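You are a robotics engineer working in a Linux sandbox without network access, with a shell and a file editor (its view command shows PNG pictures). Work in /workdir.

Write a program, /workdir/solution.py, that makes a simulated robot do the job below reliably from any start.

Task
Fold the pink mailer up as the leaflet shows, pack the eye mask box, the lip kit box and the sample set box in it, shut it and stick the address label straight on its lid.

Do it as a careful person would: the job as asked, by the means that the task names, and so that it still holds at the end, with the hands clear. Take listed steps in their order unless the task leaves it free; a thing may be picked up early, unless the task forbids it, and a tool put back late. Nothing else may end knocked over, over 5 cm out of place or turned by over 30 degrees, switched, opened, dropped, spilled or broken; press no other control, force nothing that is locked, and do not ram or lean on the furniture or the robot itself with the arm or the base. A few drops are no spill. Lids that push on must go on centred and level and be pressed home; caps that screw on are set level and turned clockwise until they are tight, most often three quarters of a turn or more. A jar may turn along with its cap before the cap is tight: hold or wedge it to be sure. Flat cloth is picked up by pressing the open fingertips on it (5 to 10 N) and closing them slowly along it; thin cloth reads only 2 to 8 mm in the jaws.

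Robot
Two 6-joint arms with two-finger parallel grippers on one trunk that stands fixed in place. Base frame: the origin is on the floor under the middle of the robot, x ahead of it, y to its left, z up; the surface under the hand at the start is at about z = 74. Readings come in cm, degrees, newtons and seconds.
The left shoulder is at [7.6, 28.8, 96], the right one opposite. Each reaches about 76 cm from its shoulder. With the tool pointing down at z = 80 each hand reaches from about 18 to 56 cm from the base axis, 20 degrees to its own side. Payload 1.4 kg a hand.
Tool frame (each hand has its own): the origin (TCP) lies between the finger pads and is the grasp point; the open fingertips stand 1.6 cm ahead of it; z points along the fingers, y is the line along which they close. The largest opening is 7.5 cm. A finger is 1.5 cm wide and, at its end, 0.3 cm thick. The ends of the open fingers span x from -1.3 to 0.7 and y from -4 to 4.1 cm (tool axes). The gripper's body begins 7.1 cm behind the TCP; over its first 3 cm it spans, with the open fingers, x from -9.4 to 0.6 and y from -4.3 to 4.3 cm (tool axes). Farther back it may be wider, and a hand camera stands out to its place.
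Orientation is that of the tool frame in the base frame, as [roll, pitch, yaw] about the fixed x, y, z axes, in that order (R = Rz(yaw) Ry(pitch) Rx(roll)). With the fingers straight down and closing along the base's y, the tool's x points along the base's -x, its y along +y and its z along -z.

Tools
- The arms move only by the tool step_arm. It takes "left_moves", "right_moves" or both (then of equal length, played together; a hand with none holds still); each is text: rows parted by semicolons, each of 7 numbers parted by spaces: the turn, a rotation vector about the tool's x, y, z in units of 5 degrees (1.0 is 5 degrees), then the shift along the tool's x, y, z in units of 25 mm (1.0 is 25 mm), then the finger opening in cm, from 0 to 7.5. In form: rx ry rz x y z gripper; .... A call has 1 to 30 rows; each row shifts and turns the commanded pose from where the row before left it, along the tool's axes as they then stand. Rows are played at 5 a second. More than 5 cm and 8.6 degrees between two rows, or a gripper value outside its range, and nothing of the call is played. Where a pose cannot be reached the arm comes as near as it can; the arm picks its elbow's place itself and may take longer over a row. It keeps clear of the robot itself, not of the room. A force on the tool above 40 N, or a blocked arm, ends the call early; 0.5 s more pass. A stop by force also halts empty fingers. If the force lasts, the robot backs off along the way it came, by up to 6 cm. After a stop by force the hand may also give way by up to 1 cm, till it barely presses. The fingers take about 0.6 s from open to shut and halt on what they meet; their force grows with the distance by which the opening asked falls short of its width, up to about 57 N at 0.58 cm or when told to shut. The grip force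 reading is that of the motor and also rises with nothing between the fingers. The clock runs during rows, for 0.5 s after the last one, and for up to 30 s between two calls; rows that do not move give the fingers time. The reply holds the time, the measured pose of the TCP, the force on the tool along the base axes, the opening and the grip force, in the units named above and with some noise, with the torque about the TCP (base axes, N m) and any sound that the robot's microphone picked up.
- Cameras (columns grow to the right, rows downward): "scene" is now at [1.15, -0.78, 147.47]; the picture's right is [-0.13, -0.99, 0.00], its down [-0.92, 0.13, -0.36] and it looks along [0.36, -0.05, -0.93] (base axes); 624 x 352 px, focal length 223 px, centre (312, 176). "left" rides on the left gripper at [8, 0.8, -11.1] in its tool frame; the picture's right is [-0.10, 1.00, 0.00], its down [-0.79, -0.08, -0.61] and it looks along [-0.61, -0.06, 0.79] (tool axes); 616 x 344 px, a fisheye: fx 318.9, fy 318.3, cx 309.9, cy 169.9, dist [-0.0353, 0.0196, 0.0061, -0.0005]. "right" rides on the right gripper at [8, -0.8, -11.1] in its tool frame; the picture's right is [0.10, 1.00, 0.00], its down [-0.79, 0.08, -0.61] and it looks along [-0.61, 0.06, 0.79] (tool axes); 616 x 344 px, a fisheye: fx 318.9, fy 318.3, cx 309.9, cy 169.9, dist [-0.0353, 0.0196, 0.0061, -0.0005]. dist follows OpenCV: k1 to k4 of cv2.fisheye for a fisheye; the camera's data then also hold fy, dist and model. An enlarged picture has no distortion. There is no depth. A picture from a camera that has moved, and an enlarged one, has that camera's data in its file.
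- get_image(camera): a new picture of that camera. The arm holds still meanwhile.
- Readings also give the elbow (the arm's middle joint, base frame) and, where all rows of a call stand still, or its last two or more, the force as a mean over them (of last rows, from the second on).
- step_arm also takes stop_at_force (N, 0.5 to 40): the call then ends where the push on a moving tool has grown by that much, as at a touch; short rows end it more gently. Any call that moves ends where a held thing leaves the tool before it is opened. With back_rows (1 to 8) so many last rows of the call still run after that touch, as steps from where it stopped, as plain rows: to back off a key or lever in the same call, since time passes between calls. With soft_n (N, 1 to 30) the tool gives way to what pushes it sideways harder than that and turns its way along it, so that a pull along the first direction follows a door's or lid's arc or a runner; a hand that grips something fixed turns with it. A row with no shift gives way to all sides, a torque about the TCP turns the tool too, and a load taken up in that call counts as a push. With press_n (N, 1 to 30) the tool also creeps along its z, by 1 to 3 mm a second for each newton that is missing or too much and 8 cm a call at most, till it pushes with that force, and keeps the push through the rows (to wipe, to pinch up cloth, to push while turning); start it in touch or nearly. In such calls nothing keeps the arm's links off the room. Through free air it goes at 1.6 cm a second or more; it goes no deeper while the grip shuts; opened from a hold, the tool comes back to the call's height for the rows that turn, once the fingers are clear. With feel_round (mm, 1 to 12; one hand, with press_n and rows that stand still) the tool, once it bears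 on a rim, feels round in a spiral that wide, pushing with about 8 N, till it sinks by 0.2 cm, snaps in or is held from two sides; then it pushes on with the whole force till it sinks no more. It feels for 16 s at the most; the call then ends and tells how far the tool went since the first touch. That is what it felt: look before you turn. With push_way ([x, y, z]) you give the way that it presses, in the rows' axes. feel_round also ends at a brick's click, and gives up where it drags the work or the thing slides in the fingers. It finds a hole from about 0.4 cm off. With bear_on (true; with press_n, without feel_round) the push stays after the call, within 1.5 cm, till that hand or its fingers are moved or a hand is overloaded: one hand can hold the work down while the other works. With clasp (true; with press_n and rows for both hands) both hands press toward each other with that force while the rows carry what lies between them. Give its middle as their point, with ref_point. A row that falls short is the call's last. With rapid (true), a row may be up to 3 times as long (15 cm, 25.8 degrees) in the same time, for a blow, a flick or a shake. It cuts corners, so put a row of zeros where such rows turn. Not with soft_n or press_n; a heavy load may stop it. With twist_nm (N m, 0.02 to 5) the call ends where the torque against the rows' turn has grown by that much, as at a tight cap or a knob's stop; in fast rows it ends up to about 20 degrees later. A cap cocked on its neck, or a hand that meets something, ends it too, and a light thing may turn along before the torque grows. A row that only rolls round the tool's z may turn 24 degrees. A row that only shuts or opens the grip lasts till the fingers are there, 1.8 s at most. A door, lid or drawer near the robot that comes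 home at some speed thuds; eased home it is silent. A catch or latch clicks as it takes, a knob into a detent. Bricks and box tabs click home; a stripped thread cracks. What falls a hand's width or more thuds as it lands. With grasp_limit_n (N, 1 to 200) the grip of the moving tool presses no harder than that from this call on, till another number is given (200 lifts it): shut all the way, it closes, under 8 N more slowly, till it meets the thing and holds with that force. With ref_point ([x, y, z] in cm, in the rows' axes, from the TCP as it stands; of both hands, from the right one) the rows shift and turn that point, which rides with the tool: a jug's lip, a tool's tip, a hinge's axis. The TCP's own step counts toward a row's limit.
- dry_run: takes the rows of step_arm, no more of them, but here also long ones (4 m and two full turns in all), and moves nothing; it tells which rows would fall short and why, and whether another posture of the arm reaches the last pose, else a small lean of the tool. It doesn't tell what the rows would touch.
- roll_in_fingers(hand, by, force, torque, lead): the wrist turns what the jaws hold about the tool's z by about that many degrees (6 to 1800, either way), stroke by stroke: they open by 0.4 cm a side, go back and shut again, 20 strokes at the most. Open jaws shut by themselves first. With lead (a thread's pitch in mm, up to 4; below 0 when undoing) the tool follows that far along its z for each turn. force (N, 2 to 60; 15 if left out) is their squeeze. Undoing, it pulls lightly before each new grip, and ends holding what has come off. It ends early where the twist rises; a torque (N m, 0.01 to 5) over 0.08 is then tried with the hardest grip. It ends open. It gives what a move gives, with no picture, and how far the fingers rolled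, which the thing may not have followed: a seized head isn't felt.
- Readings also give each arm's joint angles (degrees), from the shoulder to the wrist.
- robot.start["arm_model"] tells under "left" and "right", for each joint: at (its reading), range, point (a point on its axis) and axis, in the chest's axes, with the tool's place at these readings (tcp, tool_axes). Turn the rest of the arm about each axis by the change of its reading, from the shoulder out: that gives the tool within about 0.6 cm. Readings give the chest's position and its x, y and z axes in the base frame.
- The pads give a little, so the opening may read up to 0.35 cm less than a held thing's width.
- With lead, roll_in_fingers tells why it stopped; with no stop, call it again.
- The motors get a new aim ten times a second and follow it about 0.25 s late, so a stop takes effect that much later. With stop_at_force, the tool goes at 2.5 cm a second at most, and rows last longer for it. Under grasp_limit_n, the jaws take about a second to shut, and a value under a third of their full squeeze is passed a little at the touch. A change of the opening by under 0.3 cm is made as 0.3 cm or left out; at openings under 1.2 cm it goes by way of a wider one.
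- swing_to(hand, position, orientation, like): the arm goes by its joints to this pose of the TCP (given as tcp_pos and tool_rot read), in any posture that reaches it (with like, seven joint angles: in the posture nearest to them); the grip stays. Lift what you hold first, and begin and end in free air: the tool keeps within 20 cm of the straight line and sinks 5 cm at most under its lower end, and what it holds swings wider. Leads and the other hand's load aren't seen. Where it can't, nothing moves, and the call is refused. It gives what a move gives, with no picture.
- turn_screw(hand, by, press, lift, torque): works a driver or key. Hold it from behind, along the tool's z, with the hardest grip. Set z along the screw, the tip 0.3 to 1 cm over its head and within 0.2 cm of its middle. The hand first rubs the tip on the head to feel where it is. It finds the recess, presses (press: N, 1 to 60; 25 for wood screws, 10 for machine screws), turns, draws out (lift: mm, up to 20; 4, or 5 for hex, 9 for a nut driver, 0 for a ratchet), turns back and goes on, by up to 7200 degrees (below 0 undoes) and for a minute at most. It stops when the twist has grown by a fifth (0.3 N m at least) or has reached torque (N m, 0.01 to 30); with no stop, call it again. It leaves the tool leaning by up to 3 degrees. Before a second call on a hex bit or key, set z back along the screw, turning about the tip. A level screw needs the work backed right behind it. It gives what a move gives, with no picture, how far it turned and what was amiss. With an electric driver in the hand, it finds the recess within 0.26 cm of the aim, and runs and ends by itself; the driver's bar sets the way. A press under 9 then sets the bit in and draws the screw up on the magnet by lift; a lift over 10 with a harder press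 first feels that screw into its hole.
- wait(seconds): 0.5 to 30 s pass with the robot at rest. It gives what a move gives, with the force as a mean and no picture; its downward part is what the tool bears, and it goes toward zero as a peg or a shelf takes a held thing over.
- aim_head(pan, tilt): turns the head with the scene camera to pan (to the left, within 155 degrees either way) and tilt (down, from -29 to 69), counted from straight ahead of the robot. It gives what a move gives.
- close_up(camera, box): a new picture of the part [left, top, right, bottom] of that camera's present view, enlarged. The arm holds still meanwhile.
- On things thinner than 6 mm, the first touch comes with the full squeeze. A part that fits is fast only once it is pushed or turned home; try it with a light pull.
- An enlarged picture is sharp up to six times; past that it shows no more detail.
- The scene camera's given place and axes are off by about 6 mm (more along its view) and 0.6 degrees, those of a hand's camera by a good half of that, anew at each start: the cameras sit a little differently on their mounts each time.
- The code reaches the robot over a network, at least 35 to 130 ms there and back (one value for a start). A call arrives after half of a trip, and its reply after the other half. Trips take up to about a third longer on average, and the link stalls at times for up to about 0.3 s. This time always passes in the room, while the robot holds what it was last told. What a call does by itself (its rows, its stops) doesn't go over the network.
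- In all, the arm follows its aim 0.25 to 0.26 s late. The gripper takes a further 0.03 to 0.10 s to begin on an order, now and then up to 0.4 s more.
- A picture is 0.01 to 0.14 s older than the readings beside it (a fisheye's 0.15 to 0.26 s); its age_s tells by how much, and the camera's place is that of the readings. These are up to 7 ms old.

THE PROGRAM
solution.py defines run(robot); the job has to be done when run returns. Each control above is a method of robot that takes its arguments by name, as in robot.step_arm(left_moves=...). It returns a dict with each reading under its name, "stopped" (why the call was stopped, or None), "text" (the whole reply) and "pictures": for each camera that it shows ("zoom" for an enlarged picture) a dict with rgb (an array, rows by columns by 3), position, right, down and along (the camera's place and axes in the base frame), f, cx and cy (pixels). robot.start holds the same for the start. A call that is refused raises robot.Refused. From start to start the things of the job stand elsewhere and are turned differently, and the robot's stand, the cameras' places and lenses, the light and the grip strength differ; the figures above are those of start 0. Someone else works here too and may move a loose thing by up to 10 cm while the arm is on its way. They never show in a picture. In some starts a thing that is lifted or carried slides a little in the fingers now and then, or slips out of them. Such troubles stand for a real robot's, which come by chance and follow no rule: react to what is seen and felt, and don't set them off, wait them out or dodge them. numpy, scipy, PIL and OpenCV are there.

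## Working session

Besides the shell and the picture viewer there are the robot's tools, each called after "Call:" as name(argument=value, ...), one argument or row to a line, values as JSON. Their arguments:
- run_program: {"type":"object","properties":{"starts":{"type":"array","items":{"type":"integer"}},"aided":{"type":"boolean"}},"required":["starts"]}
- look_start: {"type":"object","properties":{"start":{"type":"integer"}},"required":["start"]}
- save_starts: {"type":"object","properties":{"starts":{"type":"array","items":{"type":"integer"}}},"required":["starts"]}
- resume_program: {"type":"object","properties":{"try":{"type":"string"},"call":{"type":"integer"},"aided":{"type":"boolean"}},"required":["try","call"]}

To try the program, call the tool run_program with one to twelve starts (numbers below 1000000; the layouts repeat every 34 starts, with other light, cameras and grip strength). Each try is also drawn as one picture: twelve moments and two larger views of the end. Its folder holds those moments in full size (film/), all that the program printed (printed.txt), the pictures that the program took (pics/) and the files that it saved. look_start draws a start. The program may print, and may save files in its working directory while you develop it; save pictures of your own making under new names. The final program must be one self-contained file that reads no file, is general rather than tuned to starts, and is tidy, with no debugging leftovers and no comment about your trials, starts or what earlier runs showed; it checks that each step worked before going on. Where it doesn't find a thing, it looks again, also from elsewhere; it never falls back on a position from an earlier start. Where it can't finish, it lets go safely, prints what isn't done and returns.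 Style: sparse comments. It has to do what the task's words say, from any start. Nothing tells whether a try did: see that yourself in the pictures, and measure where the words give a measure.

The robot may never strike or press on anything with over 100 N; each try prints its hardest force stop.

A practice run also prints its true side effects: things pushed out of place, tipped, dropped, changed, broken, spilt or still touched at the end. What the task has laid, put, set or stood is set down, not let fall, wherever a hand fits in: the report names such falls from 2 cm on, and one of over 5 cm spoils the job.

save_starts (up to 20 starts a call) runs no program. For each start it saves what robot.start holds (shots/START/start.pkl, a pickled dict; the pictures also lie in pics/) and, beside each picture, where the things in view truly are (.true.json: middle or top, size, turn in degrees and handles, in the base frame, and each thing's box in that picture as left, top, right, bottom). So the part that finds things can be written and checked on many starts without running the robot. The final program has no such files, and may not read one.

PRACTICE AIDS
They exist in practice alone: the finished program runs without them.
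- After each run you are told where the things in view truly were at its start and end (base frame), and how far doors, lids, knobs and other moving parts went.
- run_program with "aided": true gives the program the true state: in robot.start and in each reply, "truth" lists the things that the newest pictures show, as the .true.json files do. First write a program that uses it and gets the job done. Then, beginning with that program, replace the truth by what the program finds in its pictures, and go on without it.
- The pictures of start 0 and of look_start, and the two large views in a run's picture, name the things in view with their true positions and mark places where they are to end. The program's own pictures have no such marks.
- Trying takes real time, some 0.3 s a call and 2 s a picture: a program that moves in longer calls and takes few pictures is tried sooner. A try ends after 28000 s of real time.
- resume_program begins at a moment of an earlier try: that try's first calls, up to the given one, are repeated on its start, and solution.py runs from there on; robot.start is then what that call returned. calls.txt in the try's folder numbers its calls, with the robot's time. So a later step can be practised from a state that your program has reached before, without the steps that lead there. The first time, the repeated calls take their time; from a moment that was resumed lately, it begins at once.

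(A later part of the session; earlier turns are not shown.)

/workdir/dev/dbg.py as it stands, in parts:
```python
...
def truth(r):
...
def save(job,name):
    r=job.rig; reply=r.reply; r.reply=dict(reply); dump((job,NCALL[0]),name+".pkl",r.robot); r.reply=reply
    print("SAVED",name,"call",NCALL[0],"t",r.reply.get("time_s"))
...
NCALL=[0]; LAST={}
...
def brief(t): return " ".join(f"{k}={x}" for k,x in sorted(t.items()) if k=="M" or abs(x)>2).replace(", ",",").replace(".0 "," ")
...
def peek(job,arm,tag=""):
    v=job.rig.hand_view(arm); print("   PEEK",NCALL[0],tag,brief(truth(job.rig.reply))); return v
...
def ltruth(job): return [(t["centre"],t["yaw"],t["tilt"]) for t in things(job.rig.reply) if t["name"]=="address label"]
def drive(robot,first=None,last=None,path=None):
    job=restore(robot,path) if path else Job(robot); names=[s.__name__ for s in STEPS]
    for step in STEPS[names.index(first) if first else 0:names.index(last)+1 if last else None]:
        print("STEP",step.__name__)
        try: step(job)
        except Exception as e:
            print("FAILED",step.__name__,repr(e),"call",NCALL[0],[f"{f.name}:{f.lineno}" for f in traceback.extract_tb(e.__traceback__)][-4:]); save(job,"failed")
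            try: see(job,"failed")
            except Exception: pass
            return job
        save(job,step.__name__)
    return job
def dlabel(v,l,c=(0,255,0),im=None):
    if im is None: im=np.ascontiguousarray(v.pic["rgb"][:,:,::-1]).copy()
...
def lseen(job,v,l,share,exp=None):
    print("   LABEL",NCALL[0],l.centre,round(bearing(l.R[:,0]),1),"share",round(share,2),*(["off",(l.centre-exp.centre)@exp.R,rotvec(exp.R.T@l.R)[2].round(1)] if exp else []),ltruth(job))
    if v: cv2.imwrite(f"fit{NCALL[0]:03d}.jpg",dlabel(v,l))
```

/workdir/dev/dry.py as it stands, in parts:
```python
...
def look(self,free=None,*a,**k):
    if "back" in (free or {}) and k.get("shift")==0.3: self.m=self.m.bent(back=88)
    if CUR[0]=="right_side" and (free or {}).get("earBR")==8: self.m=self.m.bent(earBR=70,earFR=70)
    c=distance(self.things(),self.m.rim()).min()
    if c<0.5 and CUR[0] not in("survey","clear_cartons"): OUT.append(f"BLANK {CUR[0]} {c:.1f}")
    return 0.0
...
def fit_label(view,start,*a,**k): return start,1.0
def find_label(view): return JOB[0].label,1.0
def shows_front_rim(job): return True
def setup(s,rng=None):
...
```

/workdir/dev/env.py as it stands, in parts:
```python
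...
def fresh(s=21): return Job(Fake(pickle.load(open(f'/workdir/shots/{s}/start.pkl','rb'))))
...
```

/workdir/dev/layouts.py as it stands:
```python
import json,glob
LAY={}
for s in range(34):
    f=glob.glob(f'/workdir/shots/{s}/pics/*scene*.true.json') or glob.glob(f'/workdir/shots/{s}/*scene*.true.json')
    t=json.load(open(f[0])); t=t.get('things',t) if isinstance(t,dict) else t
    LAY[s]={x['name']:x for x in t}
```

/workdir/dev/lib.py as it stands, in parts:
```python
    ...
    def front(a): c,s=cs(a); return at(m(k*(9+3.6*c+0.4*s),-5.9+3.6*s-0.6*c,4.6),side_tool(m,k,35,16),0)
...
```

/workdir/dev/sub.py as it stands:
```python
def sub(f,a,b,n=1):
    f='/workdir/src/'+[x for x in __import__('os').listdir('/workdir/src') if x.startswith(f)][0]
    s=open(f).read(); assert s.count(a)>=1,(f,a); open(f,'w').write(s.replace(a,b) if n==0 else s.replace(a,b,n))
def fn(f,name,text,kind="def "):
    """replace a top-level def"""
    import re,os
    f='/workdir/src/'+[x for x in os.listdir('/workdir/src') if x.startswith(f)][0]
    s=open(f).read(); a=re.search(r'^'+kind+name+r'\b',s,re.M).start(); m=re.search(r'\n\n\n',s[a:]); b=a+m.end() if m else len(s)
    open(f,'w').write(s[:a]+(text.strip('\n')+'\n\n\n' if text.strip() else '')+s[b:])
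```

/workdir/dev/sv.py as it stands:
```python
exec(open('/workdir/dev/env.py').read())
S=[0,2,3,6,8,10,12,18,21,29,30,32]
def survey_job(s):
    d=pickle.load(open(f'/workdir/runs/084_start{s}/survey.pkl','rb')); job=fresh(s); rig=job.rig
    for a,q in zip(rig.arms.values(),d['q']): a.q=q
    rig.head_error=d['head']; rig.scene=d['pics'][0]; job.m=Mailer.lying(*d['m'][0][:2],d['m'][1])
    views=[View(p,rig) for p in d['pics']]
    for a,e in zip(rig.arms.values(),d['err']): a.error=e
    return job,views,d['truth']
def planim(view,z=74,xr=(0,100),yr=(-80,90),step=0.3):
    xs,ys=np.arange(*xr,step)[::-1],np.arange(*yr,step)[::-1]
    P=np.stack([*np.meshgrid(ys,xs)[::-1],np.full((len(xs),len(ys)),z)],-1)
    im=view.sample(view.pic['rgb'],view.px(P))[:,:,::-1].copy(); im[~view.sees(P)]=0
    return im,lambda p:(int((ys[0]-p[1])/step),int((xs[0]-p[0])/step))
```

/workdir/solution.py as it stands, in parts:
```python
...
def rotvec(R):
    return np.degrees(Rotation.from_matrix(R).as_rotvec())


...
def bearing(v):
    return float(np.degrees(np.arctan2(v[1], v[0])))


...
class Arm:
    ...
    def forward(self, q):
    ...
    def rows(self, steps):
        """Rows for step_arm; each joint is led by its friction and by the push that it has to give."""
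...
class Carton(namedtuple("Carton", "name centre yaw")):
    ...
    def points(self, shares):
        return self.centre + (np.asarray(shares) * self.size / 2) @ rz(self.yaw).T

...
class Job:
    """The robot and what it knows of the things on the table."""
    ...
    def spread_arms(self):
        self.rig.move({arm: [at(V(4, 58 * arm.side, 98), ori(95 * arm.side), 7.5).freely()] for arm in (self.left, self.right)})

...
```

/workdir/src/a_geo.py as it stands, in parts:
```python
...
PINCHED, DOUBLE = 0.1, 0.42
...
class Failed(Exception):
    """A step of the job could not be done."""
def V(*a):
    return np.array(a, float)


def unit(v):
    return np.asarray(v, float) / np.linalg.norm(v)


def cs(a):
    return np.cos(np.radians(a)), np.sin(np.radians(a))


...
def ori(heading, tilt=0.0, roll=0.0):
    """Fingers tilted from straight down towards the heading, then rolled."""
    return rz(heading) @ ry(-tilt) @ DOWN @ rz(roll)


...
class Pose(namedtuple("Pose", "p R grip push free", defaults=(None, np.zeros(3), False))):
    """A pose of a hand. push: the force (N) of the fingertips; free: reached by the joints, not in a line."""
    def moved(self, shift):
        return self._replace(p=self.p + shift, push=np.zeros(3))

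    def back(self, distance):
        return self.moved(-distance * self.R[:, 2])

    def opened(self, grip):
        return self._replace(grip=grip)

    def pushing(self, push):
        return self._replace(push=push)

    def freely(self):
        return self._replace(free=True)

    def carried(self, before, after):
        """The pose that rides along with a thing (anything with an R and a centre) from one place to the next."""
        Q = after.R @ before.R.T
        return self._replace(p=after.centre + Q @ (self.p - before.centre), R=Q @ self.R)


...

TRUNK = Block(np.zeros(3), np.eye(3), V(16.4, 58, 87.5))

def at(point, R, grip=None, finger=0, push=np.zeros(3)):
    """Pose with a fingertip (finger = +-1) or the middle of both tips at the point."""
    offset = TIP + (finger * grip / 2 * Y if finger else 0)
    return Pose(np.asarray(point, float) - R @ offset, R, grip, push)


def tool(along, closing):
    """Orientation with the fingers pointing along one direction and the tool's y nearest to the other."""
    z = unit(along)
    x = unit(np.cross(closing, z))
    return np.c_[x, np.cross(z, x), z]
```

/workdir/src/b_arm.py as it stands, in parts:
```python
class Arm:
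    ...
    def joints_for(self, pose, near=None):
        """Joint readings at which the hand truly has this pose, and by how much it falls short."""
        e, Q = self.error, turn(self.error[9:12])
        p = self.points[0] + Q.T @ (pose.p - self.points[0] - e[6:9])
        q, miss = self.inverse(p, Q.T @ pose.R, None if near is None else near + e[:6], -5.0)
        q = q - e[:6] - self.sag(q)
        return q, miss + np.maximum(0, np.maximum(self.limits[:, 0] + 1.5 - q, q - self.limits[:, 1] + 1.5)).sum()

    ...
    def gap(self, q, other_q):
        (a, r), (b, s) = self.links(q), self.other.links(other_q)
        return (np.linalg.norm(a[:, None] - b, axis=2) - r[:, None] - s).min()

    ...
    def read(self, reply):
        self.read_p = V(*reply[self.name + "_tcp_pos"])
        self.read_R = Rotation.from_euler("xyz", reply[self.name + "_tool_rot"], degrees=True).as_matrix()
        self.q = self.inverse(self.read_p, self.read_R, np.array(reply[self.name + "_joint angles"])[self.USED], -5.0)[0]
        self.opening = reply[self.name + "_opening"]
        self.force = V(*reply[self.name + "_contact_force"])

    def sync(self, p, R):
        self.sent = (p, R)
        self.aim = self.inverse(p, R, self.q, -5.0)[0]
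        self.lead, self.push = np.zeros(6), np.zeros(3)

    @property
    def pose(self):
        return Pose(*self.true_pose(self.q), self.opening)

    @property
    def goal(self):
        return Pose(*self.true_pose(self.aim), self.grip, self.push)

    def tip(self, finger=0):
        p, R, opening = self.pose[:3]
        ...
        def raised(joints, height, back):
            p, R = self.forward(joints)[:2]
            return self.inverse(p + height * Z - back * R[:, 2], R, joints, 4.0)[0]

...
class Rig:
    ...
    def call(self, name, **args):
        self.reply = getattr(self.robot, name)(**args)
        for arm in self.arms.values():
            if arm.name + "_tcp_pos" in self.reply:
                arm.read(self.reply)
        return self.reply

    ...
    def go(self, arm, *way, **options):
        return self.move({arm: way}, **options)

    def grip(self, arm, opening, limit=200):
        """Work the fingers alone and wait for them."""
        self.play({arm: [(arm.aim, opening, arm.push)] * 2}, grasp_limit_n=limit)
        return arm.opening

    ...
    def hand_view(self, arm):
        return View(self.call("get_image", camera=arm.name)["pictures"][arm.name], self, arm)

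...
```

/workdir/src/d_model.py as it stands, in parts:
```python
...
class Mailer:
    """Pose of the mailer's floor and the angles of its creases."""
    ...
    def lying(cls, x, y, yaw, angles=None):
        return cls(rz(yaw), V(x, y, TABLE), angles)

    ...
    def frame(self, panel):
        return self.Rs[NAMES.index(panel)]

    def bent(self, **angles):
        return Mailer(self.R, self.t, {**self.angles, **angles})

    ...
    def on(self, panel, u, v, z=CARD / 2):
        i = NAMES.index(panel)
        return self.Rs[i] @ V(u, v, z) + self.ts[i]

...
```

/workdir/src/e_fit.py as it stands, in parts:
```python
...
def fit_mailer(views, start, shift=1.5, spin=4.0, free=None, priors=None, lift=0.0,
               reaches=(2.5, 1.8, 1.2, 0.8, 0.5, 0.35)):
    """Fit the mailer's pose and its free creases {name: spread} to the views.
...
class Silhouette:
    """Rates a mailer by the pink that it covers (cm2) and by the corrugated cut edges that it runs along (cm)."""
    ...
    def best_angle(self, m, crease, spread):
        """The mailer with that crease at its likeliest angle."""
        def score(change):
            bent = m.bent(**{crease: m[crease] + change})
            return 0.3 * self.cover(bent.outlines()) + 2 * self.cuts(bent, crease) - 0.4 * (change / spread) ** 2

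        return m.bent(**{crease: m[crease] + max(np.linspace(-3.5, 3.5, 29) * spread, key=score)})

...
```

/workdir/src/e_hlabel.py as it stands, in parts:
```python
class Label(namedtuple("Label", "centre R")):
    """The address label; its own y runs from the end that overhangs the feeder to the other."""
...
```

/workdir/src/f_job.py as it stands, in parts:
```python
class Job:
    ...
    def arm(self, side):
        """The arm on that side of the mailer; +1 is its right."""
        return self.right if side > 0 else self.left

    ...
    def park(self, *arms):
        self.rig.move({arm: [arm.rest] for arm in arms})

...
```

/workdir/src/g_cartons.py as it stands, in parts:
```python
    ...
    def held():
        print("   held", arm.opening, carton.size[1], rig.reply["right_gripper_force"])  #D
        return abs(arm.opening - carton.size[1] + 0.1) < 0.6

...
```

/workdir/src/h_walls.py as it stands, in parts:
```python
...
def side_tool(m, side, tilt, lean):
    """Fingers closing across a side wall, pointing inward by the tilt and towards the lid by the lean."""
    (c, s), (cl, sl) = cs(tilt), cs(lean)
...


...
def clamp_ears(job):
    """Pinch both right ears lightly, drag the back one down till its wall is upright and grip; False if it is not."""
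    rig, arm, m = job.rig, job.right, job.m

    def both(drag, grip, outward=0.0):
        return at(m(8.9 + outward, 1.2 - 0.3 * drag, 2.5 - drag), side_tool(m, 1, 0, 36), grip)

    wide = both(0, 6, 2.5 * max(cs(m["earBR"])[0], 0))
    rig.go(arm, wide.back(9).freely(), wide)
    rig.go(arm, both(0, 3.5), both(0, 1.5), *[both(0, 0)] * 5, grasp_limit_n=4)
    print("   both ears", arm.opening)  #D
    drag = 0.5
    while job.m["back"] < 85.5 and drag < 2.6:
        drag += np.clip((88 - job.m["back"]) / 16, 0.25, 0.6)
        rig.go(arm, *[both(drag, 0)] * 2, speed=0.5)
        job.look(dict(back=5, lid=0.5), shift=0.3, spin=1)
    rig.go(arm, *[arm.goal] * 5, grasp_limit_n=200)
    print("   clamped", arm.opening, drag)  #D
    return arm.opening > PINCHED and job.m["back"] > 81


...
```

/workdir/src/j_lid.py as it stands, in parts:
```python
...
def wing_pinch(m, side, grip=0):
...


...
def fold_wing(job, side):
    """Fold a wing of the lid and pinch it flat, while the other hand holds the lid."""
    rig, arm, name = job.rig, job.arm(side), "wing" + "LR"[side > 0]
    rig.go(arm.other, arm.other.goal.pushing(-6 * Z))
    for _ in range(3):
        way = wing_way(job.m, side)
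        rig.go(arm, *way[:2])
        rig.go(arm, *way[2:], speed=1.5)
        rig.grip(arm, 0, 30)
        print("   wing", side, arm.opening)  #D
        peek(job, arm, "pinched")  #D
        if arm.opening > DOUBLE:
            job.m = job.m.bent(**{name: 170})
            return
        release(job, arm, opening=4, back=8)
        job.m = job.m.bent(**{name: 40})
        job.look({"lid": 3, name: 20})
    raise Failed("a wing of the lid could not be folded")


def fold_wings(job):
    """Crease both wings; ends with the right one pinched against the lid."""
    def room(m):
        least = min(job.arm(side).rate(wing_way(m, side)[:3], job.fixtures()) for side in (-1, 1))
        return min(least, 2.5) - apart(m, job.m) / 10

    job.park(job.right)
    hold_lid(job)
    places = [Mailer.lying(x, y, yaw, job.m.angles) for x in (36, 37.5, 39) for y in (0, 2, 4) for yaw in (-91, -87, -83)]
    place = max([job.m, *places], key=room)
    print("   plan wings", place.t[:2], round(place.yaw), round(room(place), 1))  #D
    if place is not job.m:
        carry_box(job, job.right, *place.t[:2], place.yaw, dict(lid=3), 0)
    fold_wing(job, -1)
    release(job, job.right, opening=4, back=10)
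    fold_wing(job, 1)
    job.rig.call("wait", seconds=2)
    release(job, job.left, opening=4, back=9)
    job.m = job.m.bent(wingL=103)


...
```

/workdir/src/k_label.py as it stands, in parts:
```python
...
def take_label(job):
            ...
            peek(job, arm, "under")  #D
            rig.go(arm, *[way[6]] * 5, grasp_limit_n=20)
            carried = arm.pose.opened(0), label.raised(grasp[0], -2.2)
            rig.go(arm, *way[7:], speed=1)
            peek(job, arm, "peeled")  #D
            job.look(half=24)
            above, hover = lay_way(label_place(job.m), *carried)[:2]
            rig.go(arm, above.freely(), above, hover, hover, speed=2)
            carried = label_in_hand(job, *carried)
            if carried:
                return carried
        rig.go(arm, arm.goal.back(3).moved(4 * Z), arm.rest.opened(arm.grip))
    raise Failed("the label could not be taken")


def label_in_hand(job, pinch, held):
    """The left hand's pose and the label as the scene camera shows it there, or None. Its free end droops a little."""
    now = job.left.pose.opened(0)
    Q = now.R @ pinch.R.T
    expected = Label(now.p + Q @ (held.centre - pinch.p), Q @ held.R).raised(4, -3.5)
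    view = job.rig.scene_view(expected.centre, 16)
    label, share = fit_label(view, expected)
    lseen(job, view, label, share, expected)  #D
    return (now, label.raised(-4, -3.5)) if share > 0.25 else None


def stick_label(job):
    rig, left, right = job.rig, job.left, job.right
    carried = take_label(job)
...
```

View /workdir/m2.png

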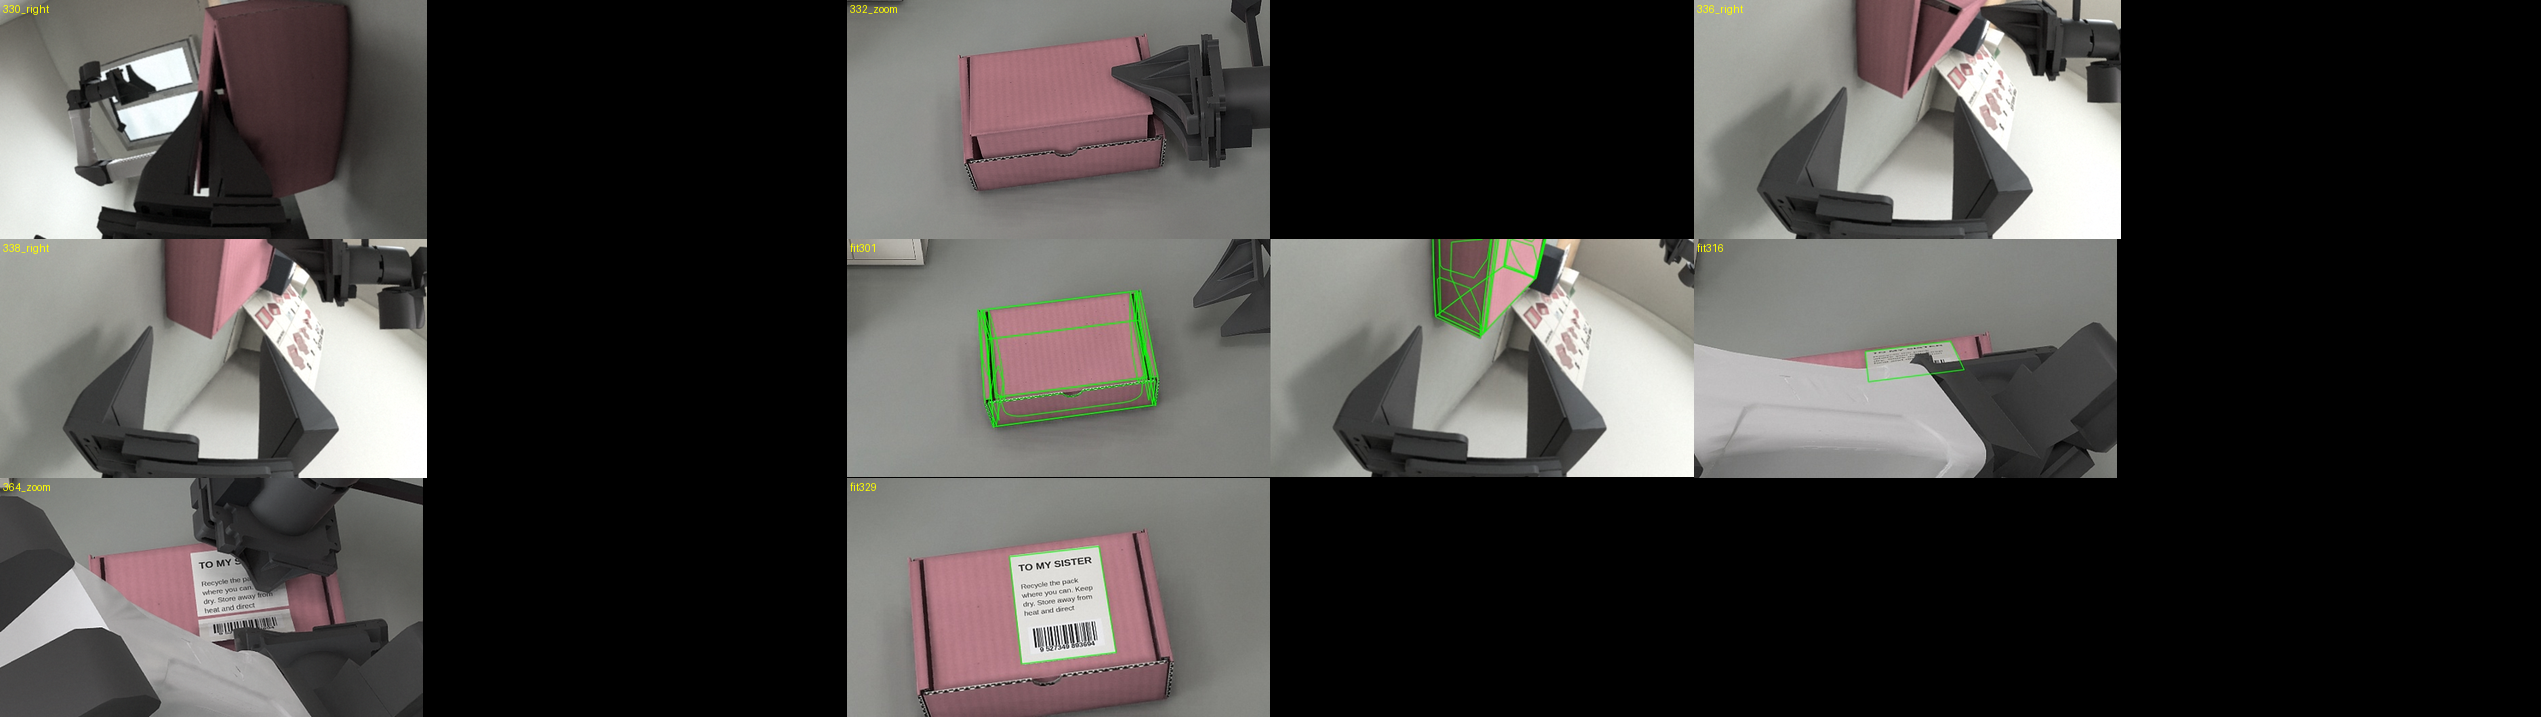

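View /workdir/m1.png

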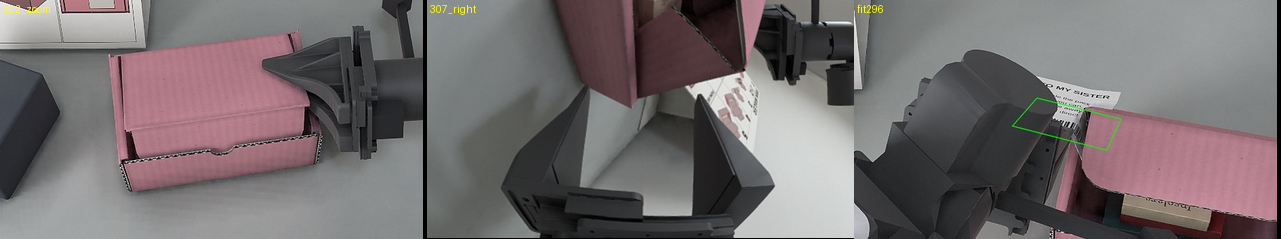

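```bash
cd /workdir && cat dev/env.py; cat > dev/t.py <<'E'
exec(open('/workdir/dev/env.py').read())
job=fresh(4); L,R=job.left,job.right
A=dict(back=90,front=90)
def marg(arm,poses):
    q=None;w=99;jj=None
    for p in poses:
        q,miss=arm.joints_for(p,q); mg=np.minimum(q-arm.limits[:,0],arm.limits[:,1]-q)
        v=mg.min() if miss<0.1 else -miss
        if v<w: w,jj=v,mg.argmin()+1
    return w,jj,q
def lid_press(m,angle,diag,tilt,u0,sgn):
    m=m.bent(lid=angle); F=m.frame("lid"); c,s=cs(diag)
    a=m.on("lid",u0,13.6,0); b=m.on("lid",u0+6.8*s,13.6+6.8*c,0)
    y=unit(b-a); z=F[:,2]; side=np.cross(y,z); side*=np.sign(side@m.R[:,0])
    ct,st=cs(tilt); return at(a,tool(ct*z+st*side,sgn*y),6.8,-sgn)
m0=Mailer.lying(42,7,-76,A); qr=marg(R,[wing_pinch(m0.bent(lid=b),1) for b in np.linspace(0,70,5)])[2]
m=Mailer.lying(43.5,6.6,-82,A)
for diag in(-30,0,30):
  for tilt in(10,20,30,40):
    out=[]
    for sgn in(1,-1):
        w,j,q=marg(L,[lid_press(m,a,diag,tilt,-3-3*cs(diag)[1],sgn) for a in(93,80,66)]); out.append(f"{w:4.0f}J{j} elbow {q[2]:.0f} room {L.room(q):4.1f} gap {L.gap(q,qr):4.1f}")
    print(diag,tilt,*out,sep=" | ")
E
python dev/t.py
```

```text
import glob
for f in sorted(glob.glob('/workdir/src/[a-y]_*.py')): exec(compile(open(f).read(),f,'exec'))
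exec(open('/workdir/dev/dbg.py').read())
def fresh(s=21): return Job(Fake(pickle.load(open(f'/workdir/shots/{s}/start.pkl','rb'))))
def picfile(run,n):
    calls=[int(l.split()[0]) for l in open(f'/workdir/runs/{run}/calls.txt') if l.split()[-1] in('get_image','close_up')]
    fs=[f for f in sorted(glob.glob(f'/workdir/runs/{run}/pics/*.png')) if '/000_' not in f]
    return dict(zip(calls[::-1],fs[::-1]))[n]
def pic(run,n):
    f=picfile(run,n); d=json.load(open(f[:-4]+'.json')); d['rgb']=cv2.imread(f)[:,:,::-1].copy(); return d
-30 | 10 |  -12J4 elbow 21 room -1.7 gap  8.5 |  -13J4 elbow 21 room -1.7 gap  5.4
-30 | 20 |  -13J4 elbow 21 room -1.7 gap  8.8 |  -14J4 elbow 21 room -1.7 gap  6.7
-30 | 30 |  -13J4 elbow 21 room -1.7 gap  9.0 |  -14J4 elbow 21 room -1.7 gap  7.7
-30 | 40 |  -14J4 elbow 21 room -1.7 gap  9.4 |  -16J4 elbow 21 room -1.7 gap  8.8
0 | 10 |   -1J6 elbow 60 room  2.0 gap  7.7 |  -10J4 elbow 21 room -1.7 gap  5.7
0 | 20 |    3J6 elbow 71 room  2.6 gap  7.7 |    4J4 elbow 45 room  1.4 gap  7.4
0 | 30 |    5J6 elbow 80 room  3.0 gap  7.8 |   16J4 elbow 60 room  5.2 gap  7.7
0 | 40 |    7J6 elbow 88 room  3.1 gap  7.8 |   26J4 elbow 72 room  8.6 gap  7.8
30 | 10 |  -17J6 elbow 73 room -1.7 gap  7.2 |  -10J4 elbow 21 room -1.7 gap  5.4
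30 | 20 |  -16J6 elbow 89 room -1.7 gap  7.2 |   16J4 elbow 54 room  5.3 gap  7.3
30 | 30 |  -16J6 elbow 103 room -1.7 gap  7.1 |   34J4 elbow 74 room 11.3 gap  7.5
30 | 40 |  -17J6 elbow 115 room -1.7 gap  7.1 |   51J4 elbow 90 room 14.2 gap  7.6
```

```bash
cd /workdir && python - <<'E'
exec(open('dev/sub.py').read())
fn('j_','lid_press','''def lid_press(m, angle, force=0.0):
    """The left hand with one fingertip on the lid by its crease and the other nearer its front."""
    m, (c, s) = m.bent(lid=angle), cs(30)
    a, b, inward = m.on("lid", -4, 13.6, 0), m.on("lid", -2.3, 20.2, 0), m.frame("lid")[:, 2]
    R = tool(c * inward + s * np.cross(inward, unit(a - b)), a - b)
    return at(a, R, np.linalg.norm(a - b), 1, force * unit(inward - Z))


def lid_is_shut(job):
    """Whether the right hand's camera shows the lid level with the walls."""
    rig, m = job.rig, job.m
    rig.go(job.right, *[looking_at(m(0, -2, 7), side_tool(m, 1, 55, 0), 28).freely()] * 2)
    angle = Silhouette(rig.hand_view(job.right), m).best_angle(m.bent(lid=68), "lid", 10)["lid"]
    print("   lid", NCALL[0], angle, brief(truth(job.rig.reply)))  #D
    job.park(job.right)
    return angle > 83
''')
sub('j_','''    m = job.m
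    rig.go(left, lid_press(m, 66).back(5).freely(), lid_press(m, 66), lid_press(m, 72).pushing(-1.5 * Z), speed=1.5)
    rig.grip(right, 1.8)
    rig.go(right, right.goal.back(4.5), at(m(16, 0, 9), side_tool(m, 1, 60, 10), 7.5).freely(), speed=1.5)
    peek(job, right, "free")  #D
    rig.go(left, *[lid_press(m, angle).pushing(-3 * Z) for angle in (78, 84, 90)], lid_press(m, 90).pushing(-9 * Z), speed=0.7)
    peek(job, right, "pressed")  #D
    rig.call("wait", seconds=5)
    rig.go(left, lid_press(m, 90).moved(2 * Z), lid_press(m, 90).moved(7 * Z), left.rest)
    job.m = m.bent(lid=90, tuck=92, wingL=95, wingR=95)
    job.look(dict(lid=3), right, shift=2, spin=6, half=24)
    job.park(right)
    if job.m["lid"] < 84 or not shows_front_rim(job):
        raise Failed("the lid did not stay shut")
''','''    m, hold = job.m, lid_press(job.m, 66)
    rig.go(left, hold.back(6).freely(), hold.back(1), lid_press(m, 66, 8), speed=1)
    peek(job, left, "held")  #D
    loose = right.goal.moved(-0.6 * right.goal.R[:, 1]).opened(1.9)
    rig.go(right, *[loose] * 3, loose.back(5), speed=0.8)
    peek(job, left, "free")  #D
    job.park(right)
    for seconds in (3, 20):
        rig.go(left, *[lid_press(m, angle, 8) for angle in range(int(job.m["lid"]) + 3, 97, 3)], speed=0.7, spin=3)
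        peek(job, left, "pressed")  #D
        rig.call("wait", seconds=seconds)
        rig.go(left, lid_press(m, 90).back(1.5), lid_press(m, 90).back(7), left.rest, speed=2)
        job.m = m.bent(lid=90, tuck=90, wingL=100, wingR=100)
        job.look(shift=2, spin=6, half=24)
        if lid_is_shut(job) and shows_front_rim(job):
            return
        m = job.m = job.m.bent(lid=68)
        rig.go(left, lid_press(m, 68).back(6).freely(), lid_press(m, 68), speed=1)
    raise Failed("the lid did not stay shut")
''')
sub('a_','''def tool(along, closing):''','''def looking_at(point, R, reach):
    """Pose in which a hand's camera shows the point from that far, above the open fingers."""
    return Pose(point - R @ (V(8, 0, -11.1) + reach * unit(V(-0.42, 0, 0.9))), R, 7.5)


def tool(along, closing):''')
sub('h_','''    while job.m["back"] < 85.5 and drag < 2.6:
        drag += np.clip((88 - job.m["back"]) / 16, 0.25, 0.6)
        rig.go(arm, *[both(drag, 0)] * 2, speed=0.5)
        job.look(dict(back=5, lid=0.5), shift=0.3, spin=1)
''','''    for _ in range(10):
        short = 87 - job.m["back"]
        if abs(short) < 2.5 or drag > 2.6:
            break
        drag += np.sign(short) * np.clip(abs(short) / 16, 0.25, 0.6)
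        rig.go(arm, *[both(drag, 0)] * 2, speed=0.5)
        job.look(dict(back=5, lid=0.5), shift=0.3, spin=1)
''')
sub('h_','''    return arm.opening > PINCHED and job.m["back"] > 81''','''    return arm.opening > PINCHED and 83 < job.m["back"] < 90''')
fn('k_','label_in_hand','''def label_in_hand(job, pinch, held):
    """The left hand's pose and the label as the right hand's camera shows it there, or None. Its free end droops a little."""
    rig, m, now = job.rig, job.m, job.left.pose.opened(0)
    Q = now.R @ pinch.R.T
    expected = Label(now.p + Q @ (held.centre - pinch.p), Q @ held.R).raised(4, -3.5)
    pose = looking_at(m(2, 0, 9), ori(m.yaw + 175, 48), 27)
    rig.go(job.right, pose.freely(), pose, pose)
    view = rig.hand_view(job.right)
    seen_box = fit_mailer([view], m, 0.5, 1.5).mailer
    label, share = fit_label(view, expected.carried(m, seen_box))
    lseen(job, view, label, share, expected.carried(m, seen_box)); print("   box", (seen_box.t - m.t) @ m.R, seen_box.yaw - m.yaw)  #D
    return (now, label.carried(seen_box, m).raised(-4, -3.5)) if share > 0.3 else None
''')
sub('e_h','''    @property
    def blocks(self):''','''    def carried(self, before, after):
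        return Label(*Pose(*self).carried(before, after)[:2])

    @property
    def blocks(self):''')
sub('k_','''        rig.go(arm, arm.goal.back(3).moved(4 * Z), arm.rest.opened(arm.grip))''','''        job.park(job.right)
        rig.go(arm, arm.goal.back(3).moved(4 * Z), arm.rest.opened(arm.grip))''')
s=open('dev/dbg.py').read()
if 'LOGF' not in s:
    s=s.replace('def drive(robot,first=None,last=None,path=None):\n','''_print=print; LOGF=[None]
def print(*a,**k):
    if LOGF[0]: _print(*a,**k,file=LOGF[0],flush=True)
    if not LOGF[0] or str(a[0]).startswith(("FAILED","DONE")): _print(*a,**k)
def drive(robot,first=None,last=None,path=None):
    LOGF[0]=open("log.txt","w")
''').replace('        save(job,step.__name__)\n    return job','        save(job,step.__name__)\n    print("DONE")\n    return job')
    open('dev/dbg.py','w').write(s)
E
cat dev/log.sh; sed -i 's/^def shows_front_rim(job): return True/&\nclass Silhouette:\n    def __init__(s,*a): pass\n    def best_angle(s,m,c,_): return m.bent(lid=90)\ndef fit_mailer(v,m,*a,**k): return Fit(m,1,100,{})\nbrief=truth=lambda *a:""/' dev/dry.py; python dev/dry.py 4 7 2>&1 | cut -c1-600 | tail
```

```text
#!/bin/bash
# usage: log.sh run_start [from-regex] [to-regex]  (no PEEK/SEE unless P=1)
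f=/workdir/runs/$1/printed.txt; awk -v a="${2:-.}" -v b="${3:-^ZZZ}" '$0~a{p=1} p&&$0~b{print;exit} p' $f | { [ -n "$P" ] && cat || grep -v "^   PEEK\|^   SEE\|^SAVED"; } | cut -c1-${W:-210}
== 4 sim 552s cpu 32s | places [-1. -1.] -16 | scooped 0 | plan wings [39.  2.] -91 2.4 | plan 3.5 (50, -12, 1) [42.  7.] -76
     ROOM push_ear:219 r 0.5; ROOM push_ear:219 l 0.6; HIT pack:115 r mailer 0.1; HIT fold_wings:75 r mailer 0.1; GAP stick_label:146 0.4; GAP stick_label:149 0.6; GAP stick_label:150 0.8
== 7 sim 545s cpu 30s | places [0. 0.] -4 | scooped 0 | plan wings [39.  2.] -91 2.4 | plan 4.0 (40, 0, 1) [42.  7.] -76
     ROOM push_ear:219 l 0.6; HIT pack:115 r mailer 0.1
```

```bash
cd /workdir && sed -i 's#^f=/workdir/runs/$1/printed.txt;#f=/workdir/runs/$1/log.txt; [ -f $f ] || f=/workdir/runs/$1/printed.txt;#' dev/log.sh && cat src/[a-y]_*.py > solution.py && cat >> solution.py <<'E'
def run(robot):
    job=Job(robot); rig=job.rig; arm=job.left
    job.spread_arms()
    f=open("log.txt","w")
    def probe(tag,pose):
        q,miss=arm.joints_for(pose)
        if miss>0.1: print(tag,"no ik",file=f); return
        steps=[(j,7.5,np.zeros(3)) for j in np.linspace(arm.aim,q,14)[1:]]
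        p0,R0=arm.sent; rows=[]
        for j,_,_ in steps:
            p,R=arm.forward(j)[:2]; rows.append(" ".join(f"{x:.4f}" for x in np.r_[rotvec(R0.T@R)/5,R0.T@(p-p0)/2.5,7.5])); p0,R0=p,R
        try: t=robot.dry_run(left_moves="; ".join(rows))["text"]
        except Exception as e: t=repr(e)
        print(tag,t[:330].replace("\n"," | "),file=f)
    for z in (76,82):
        for x in (4,10,14):
            for y in (46,50,54,58,62):
                probe((x,y,z),at(V(x,y,z),ori(bearing(V(x,y,z)-arm.points[0]),0),7.5))
    for y in (38,42,46,50):
        for x in (14,17,20):
            probe((x,y,80,"cam in"),at(V(x+8,y,76),ori(0,0,180) if False else ori(0,0),7.5))
E
python - <<'E'
exec(open('/workdir/dev/env.py').read())
job=fresh(0); a=job.left
print(ori(0,0)[:,0], a.points, a.limits)
E
```

```text
[-1.  0.  0.] [[  6.02  30.01  91.91]
 [  7.65  28.85  96.  ]
 [ 16.18  22.8  120.24]
 [ 36.75   8.21 119.72]
 [ 40.03   5.89 112.35]
 [ 36.82   8.14 108.79]] [[-148.  173.]
 [ -88.  118.]
 [   2.  175.]
 [ -88.   88.]
 [   2.  178.]
 [-118.  118.]]
```

Call:
run_program(
  starts=[0],
  aided=true,
)

```text
start 0: the program ran to its end; ended at 11 s after 43 calls; force stops 0; side effects: none; picture: runs/088_start0/film.png
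truly, at the start (base frame, cm): pink mailer middle [30.8, 7.3, 74.1], turned -103.0 degrees; eye mask box middle [32.4, -26.6, 74.8], turned 145.0 degrees; pink mailer inside top [31.2, 7.2, 74.3], turned -103.0 degrees; lip kit box middle [26.0, -43.5, 74.8], turned -168.0 degrees; sample set box middle [51.3, -22.8, 74.8], turned -83.0 degrees; address label middle [21.4, 38.8, 81.5], turned -83.0 degrees; pink mailer back wall middle [39.7, 5.3, 74.1], turned to -0.0 degrees (shut 90.0, open 0.0); pink mailer front wall middle [22.0, 9.2, 74.1], turned to 0.0 degrees (shut 90.0, open 0.0); pink mailer left outer wall middle [33.5, 19.5, 74.1], turned to -0.0 degrees (shut 90.0, open 0.0); pink mailer right outer wall middle [28.1, -4.9, 74.1], turned to -0.0 degrees (shut 90.0, open 0.0); pink mailer left back ear middle [42.1, 16.7, 74.1], turned to 0.0 degrees (shut 90.0, open 0.0); pink mailer right back ear middle [37.0, -6.0, 74.1], turned to 0.0 degrees (shut 90.0, open 0.0); pink mailer left front ear middle [24.7, 20.6, 74.1], turned to -0.0 degrees (shut 90.0, open 0.0); pink mailer left wall top middle [34.3, 22.9, 74.1], turned to 0.0 degrees (shut 90.0, open 0.0); pink mailer right front ear middle [19.6, -2.1, 74.1], turned to -0.0 degrees (shut 90.0, open 0.0); pink mailer lid middle [48.4, 3.4, 74.1], turned to -0.0 degrees (shut 90.0, open 0.0)
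truly, at the end (base frame, cm): pink mailer middle [30.8, 7.3, 74.1], turned -103.0 degrees; eye mask box middle [32.4, -26.6, 74.8], turned 145.0 degrees; pink mailer inside top [31.2, 7.2, 74.3], turned -103.0 degrees; lip kit box middle [26.0, -43.5, 74.8], turned -168.0 degrees; sample set box middle [51.3, -22.8, 74.8], turned -83.0 degrees; address label middle [21.4, 38.8, 81.5], turned -83.0 degrees; label feeder middle [24.9, 39.2, 77.7], turned -83.0 degrees
truly, parts that move: pink mailer back wall turns from 90 (shut) to 0 (open) degrees: -0 at the start, -0 to -0 on the way, -0 at the end; pink mailer front wall turns from 90 (shut) to 0 (open) degrees: 0 at the start, 0 to 0 on the way, 0 at the end; pink mailer left outer wall turns from 90 (shut) to 0 (open) degrees: -0 at the start, -0 to -0 on the way, -0 at the end; pink mailer right outer wall turns from 90 (shut) to 0 (open) degrees: -0 at the start, -0 to -0 on the way, -0 at the end; pink mailer left back ear turns from 90 (shut) to 0 (open) degrees: 0 at the start, 0 to 0 on the way, 0 at the end; pink mailer right back ear turns from 90 (shut) to 0 (open) degrees: 0 at the start, 0 to 0 on the way, 0 at the end; pink mailer left front ear turns from 90 (shut) to 0 (open) degrees: -0 at the start, -0 to -0 on the way, -0 at the end; pink mailer left wall top turns from 90 (shut) to 0 (open) degrees: 0 at the start, 0 to 0 on the way, 0 at the end
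```

```bash
cd /workdir && cut -c1-250 runs/088_start0/log.txt | sed -E 's/dry run[^:]*://' | head -44
```

```text
(4, 46, 76) left hand would fall short: row 13 (row 13: the arm would meet the robot's body; short by 1.7 cm and 0.0 degrees; no clear posture reaches the last pose from here; it does with the tool turned by [-9.0, -12.0, 0.0] degrees about the base 
(4, 50, 76) every row is in reach
(4, 54, 76) every row is in reach
(4, 58, 76) every row is in reach
(4, 62, 76) every row is in reach
(10, 46, 76) left hand would fall short: row 13 (row 13: the arm would meet the robot's body; short by 1.2 cm and 1.0 degrees; no clear posture reaches the last pose from here; it does with the tool turned by [-13.0, -8.0, 0.0] degrees about the base
(10, 50, 76) every row is in reach
(10, 54, 76) every row is in reach
(10, 58, 76) every row is in reach
(10, 62, 76) every row is in reach
(14, 46, 76) every row is in reach
(14, 50, 76) every row is in reach
(14, 54, 76) every row is in reach
(14, 58, 76) every row is in reach
(14, 62, 76) every row is in reach
(4, 46, 82) left hand would fall short: row 13 (row 13: the arm would meet the robot's body; short by 0.8 cm and 0.0 degrees; no clear posture reaches the last pose from here; it does with the tool turned by [2.0, -15.0, 0.0] degrees about the base a
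(4, 50, 82) every row is in reach
(4, 54, 82) every row is in reach
(4, 58, 82) every row is in reach
(4, 62, 82) every row is in reach
(10, 46, 82) every row is in reach
(10, 50, 82) every row is in reach
(10, 54, 82) every row is in reach
(10, 58, 82) every row is in reach
(10, 62, 82) every row is in reach
(14, 46, 82) every row is in reach
(14, 50, 82) every row is in reach
(14, 54, 82) every row is in reach
(14, 58, 82) every row is in reach
(14, 62, 82) every row is in reach
(14, 38, 80, 'cam in') every row is in reach
(17, 38, 80, 'cam in') every row is in reach
(20, 38, 80, 'cam in') every row is in reach
(14, 42, 80, 'cam in') every row is in reach
(17, 42, 80, 'cam in') every row is in reach
(20, 42, 80, 'cam in') every row is in reach
(14, 46, 80, 'cam in') every row is in reach
(17, 46, 80, 'cam in') every row is in reach
(20, 46, 80, 'cam in') every row is in reach
(14, 50, 80, 'cam in') every row is in reach
(17, 50, 80, 'cam in') every row is in reach
(20, 50, 80, 'cam in') every row is in reach
```

```bash
cd /workdir && sed -i 's/V(16.4, 58, 87.5)/V(16.4, 44.5, 87.5)/' src/a_geo.py && python dev/dry.py 0 12 2>&1 | cut -c1-700 | tail; python - <<'E'
exec(open('/workdir/dev/layouts.py').read())
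for s in range(34): l=LAY[s]['address label']; print(s,l['centre'][:2],l['yaw'],end=" | ")
E
```

```text
== 0 sim 480s cpu 26s | places [ 0. -3.] -12 | scooped 0 | plan wings [39.  2.] -87 2.4
     ROOM push_ear:219 l 0.6; HIT pack:115 r mailer 0.1; FAILED stick_label Failed('the label is out of reach') stick_label:135 take_label:88 plan_label:65
== 12 sim 558s cpu 30s | places [0. 0.] -6 | scooped 0 | plan wings [36.  4.] -83 2.1 | plan 1.6 (40, 24, -1) [47.  0.] -100
     ROOM push_ear:219 l 0.6; HIT pack:115 r mailer 0.1
0 [21.4, 38.8] -83.0 | 1 [38.1, 45.4] -112.0 | 2 [47.1, 41.1] -82.0 | 3 [29.7, 32.4] -87.0 | 4 [39.3, 32.5] -111.0 | 5 [30.9, 36.2] -103.0 | 6 [30.5, 43.0] -116.0 | 7 [39.5, 49.3] -55.0 | 8 [37.2, 43.9] -91.0 | 9 [43.5, 49.9] -95.0 | 10 [34.7, 56.2] -57.0 | 11 [25.1, 46.1] -114.0 | 12 [23.9, 45.1] -78.0 | 13 [40.5, 35.6] -91.0 | 14 [45.2, 46.8] -76.0 | 15 [33.4, 37.5] -75.0 | 16 [33.3, 36.9] -114.0 | 17 [39.7, 45.8] -56.0 | 18 [29.2, 32.2] -53.0 | 19 [39.0, 46.6] -83.0 | 20 [47.1, 39.1] -87.0 | 21 [47.4, 30.6] -76.0 | 22 [40.7, 33.0] -60.0 | 23 [29.6, 33.4] -54.0 | 24 [34.2, 49.8] -67.0 | 25 [31.8, 45.8] -105.0 | 26 [35.0, 40.5] -58.0 | 27 [37.4, 50.2] -101.0 | 28 [27.3, 39.9] -120.0 | 29 [28.1, 56.1] -119.0 | 30 [48.7, 35.8] -64.0 | 31 [28.3, 40.9] -98.0 | 32 [31.6, 38.2] -90.0 | 33 [29.3, 39.5] -58.0 | 
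```

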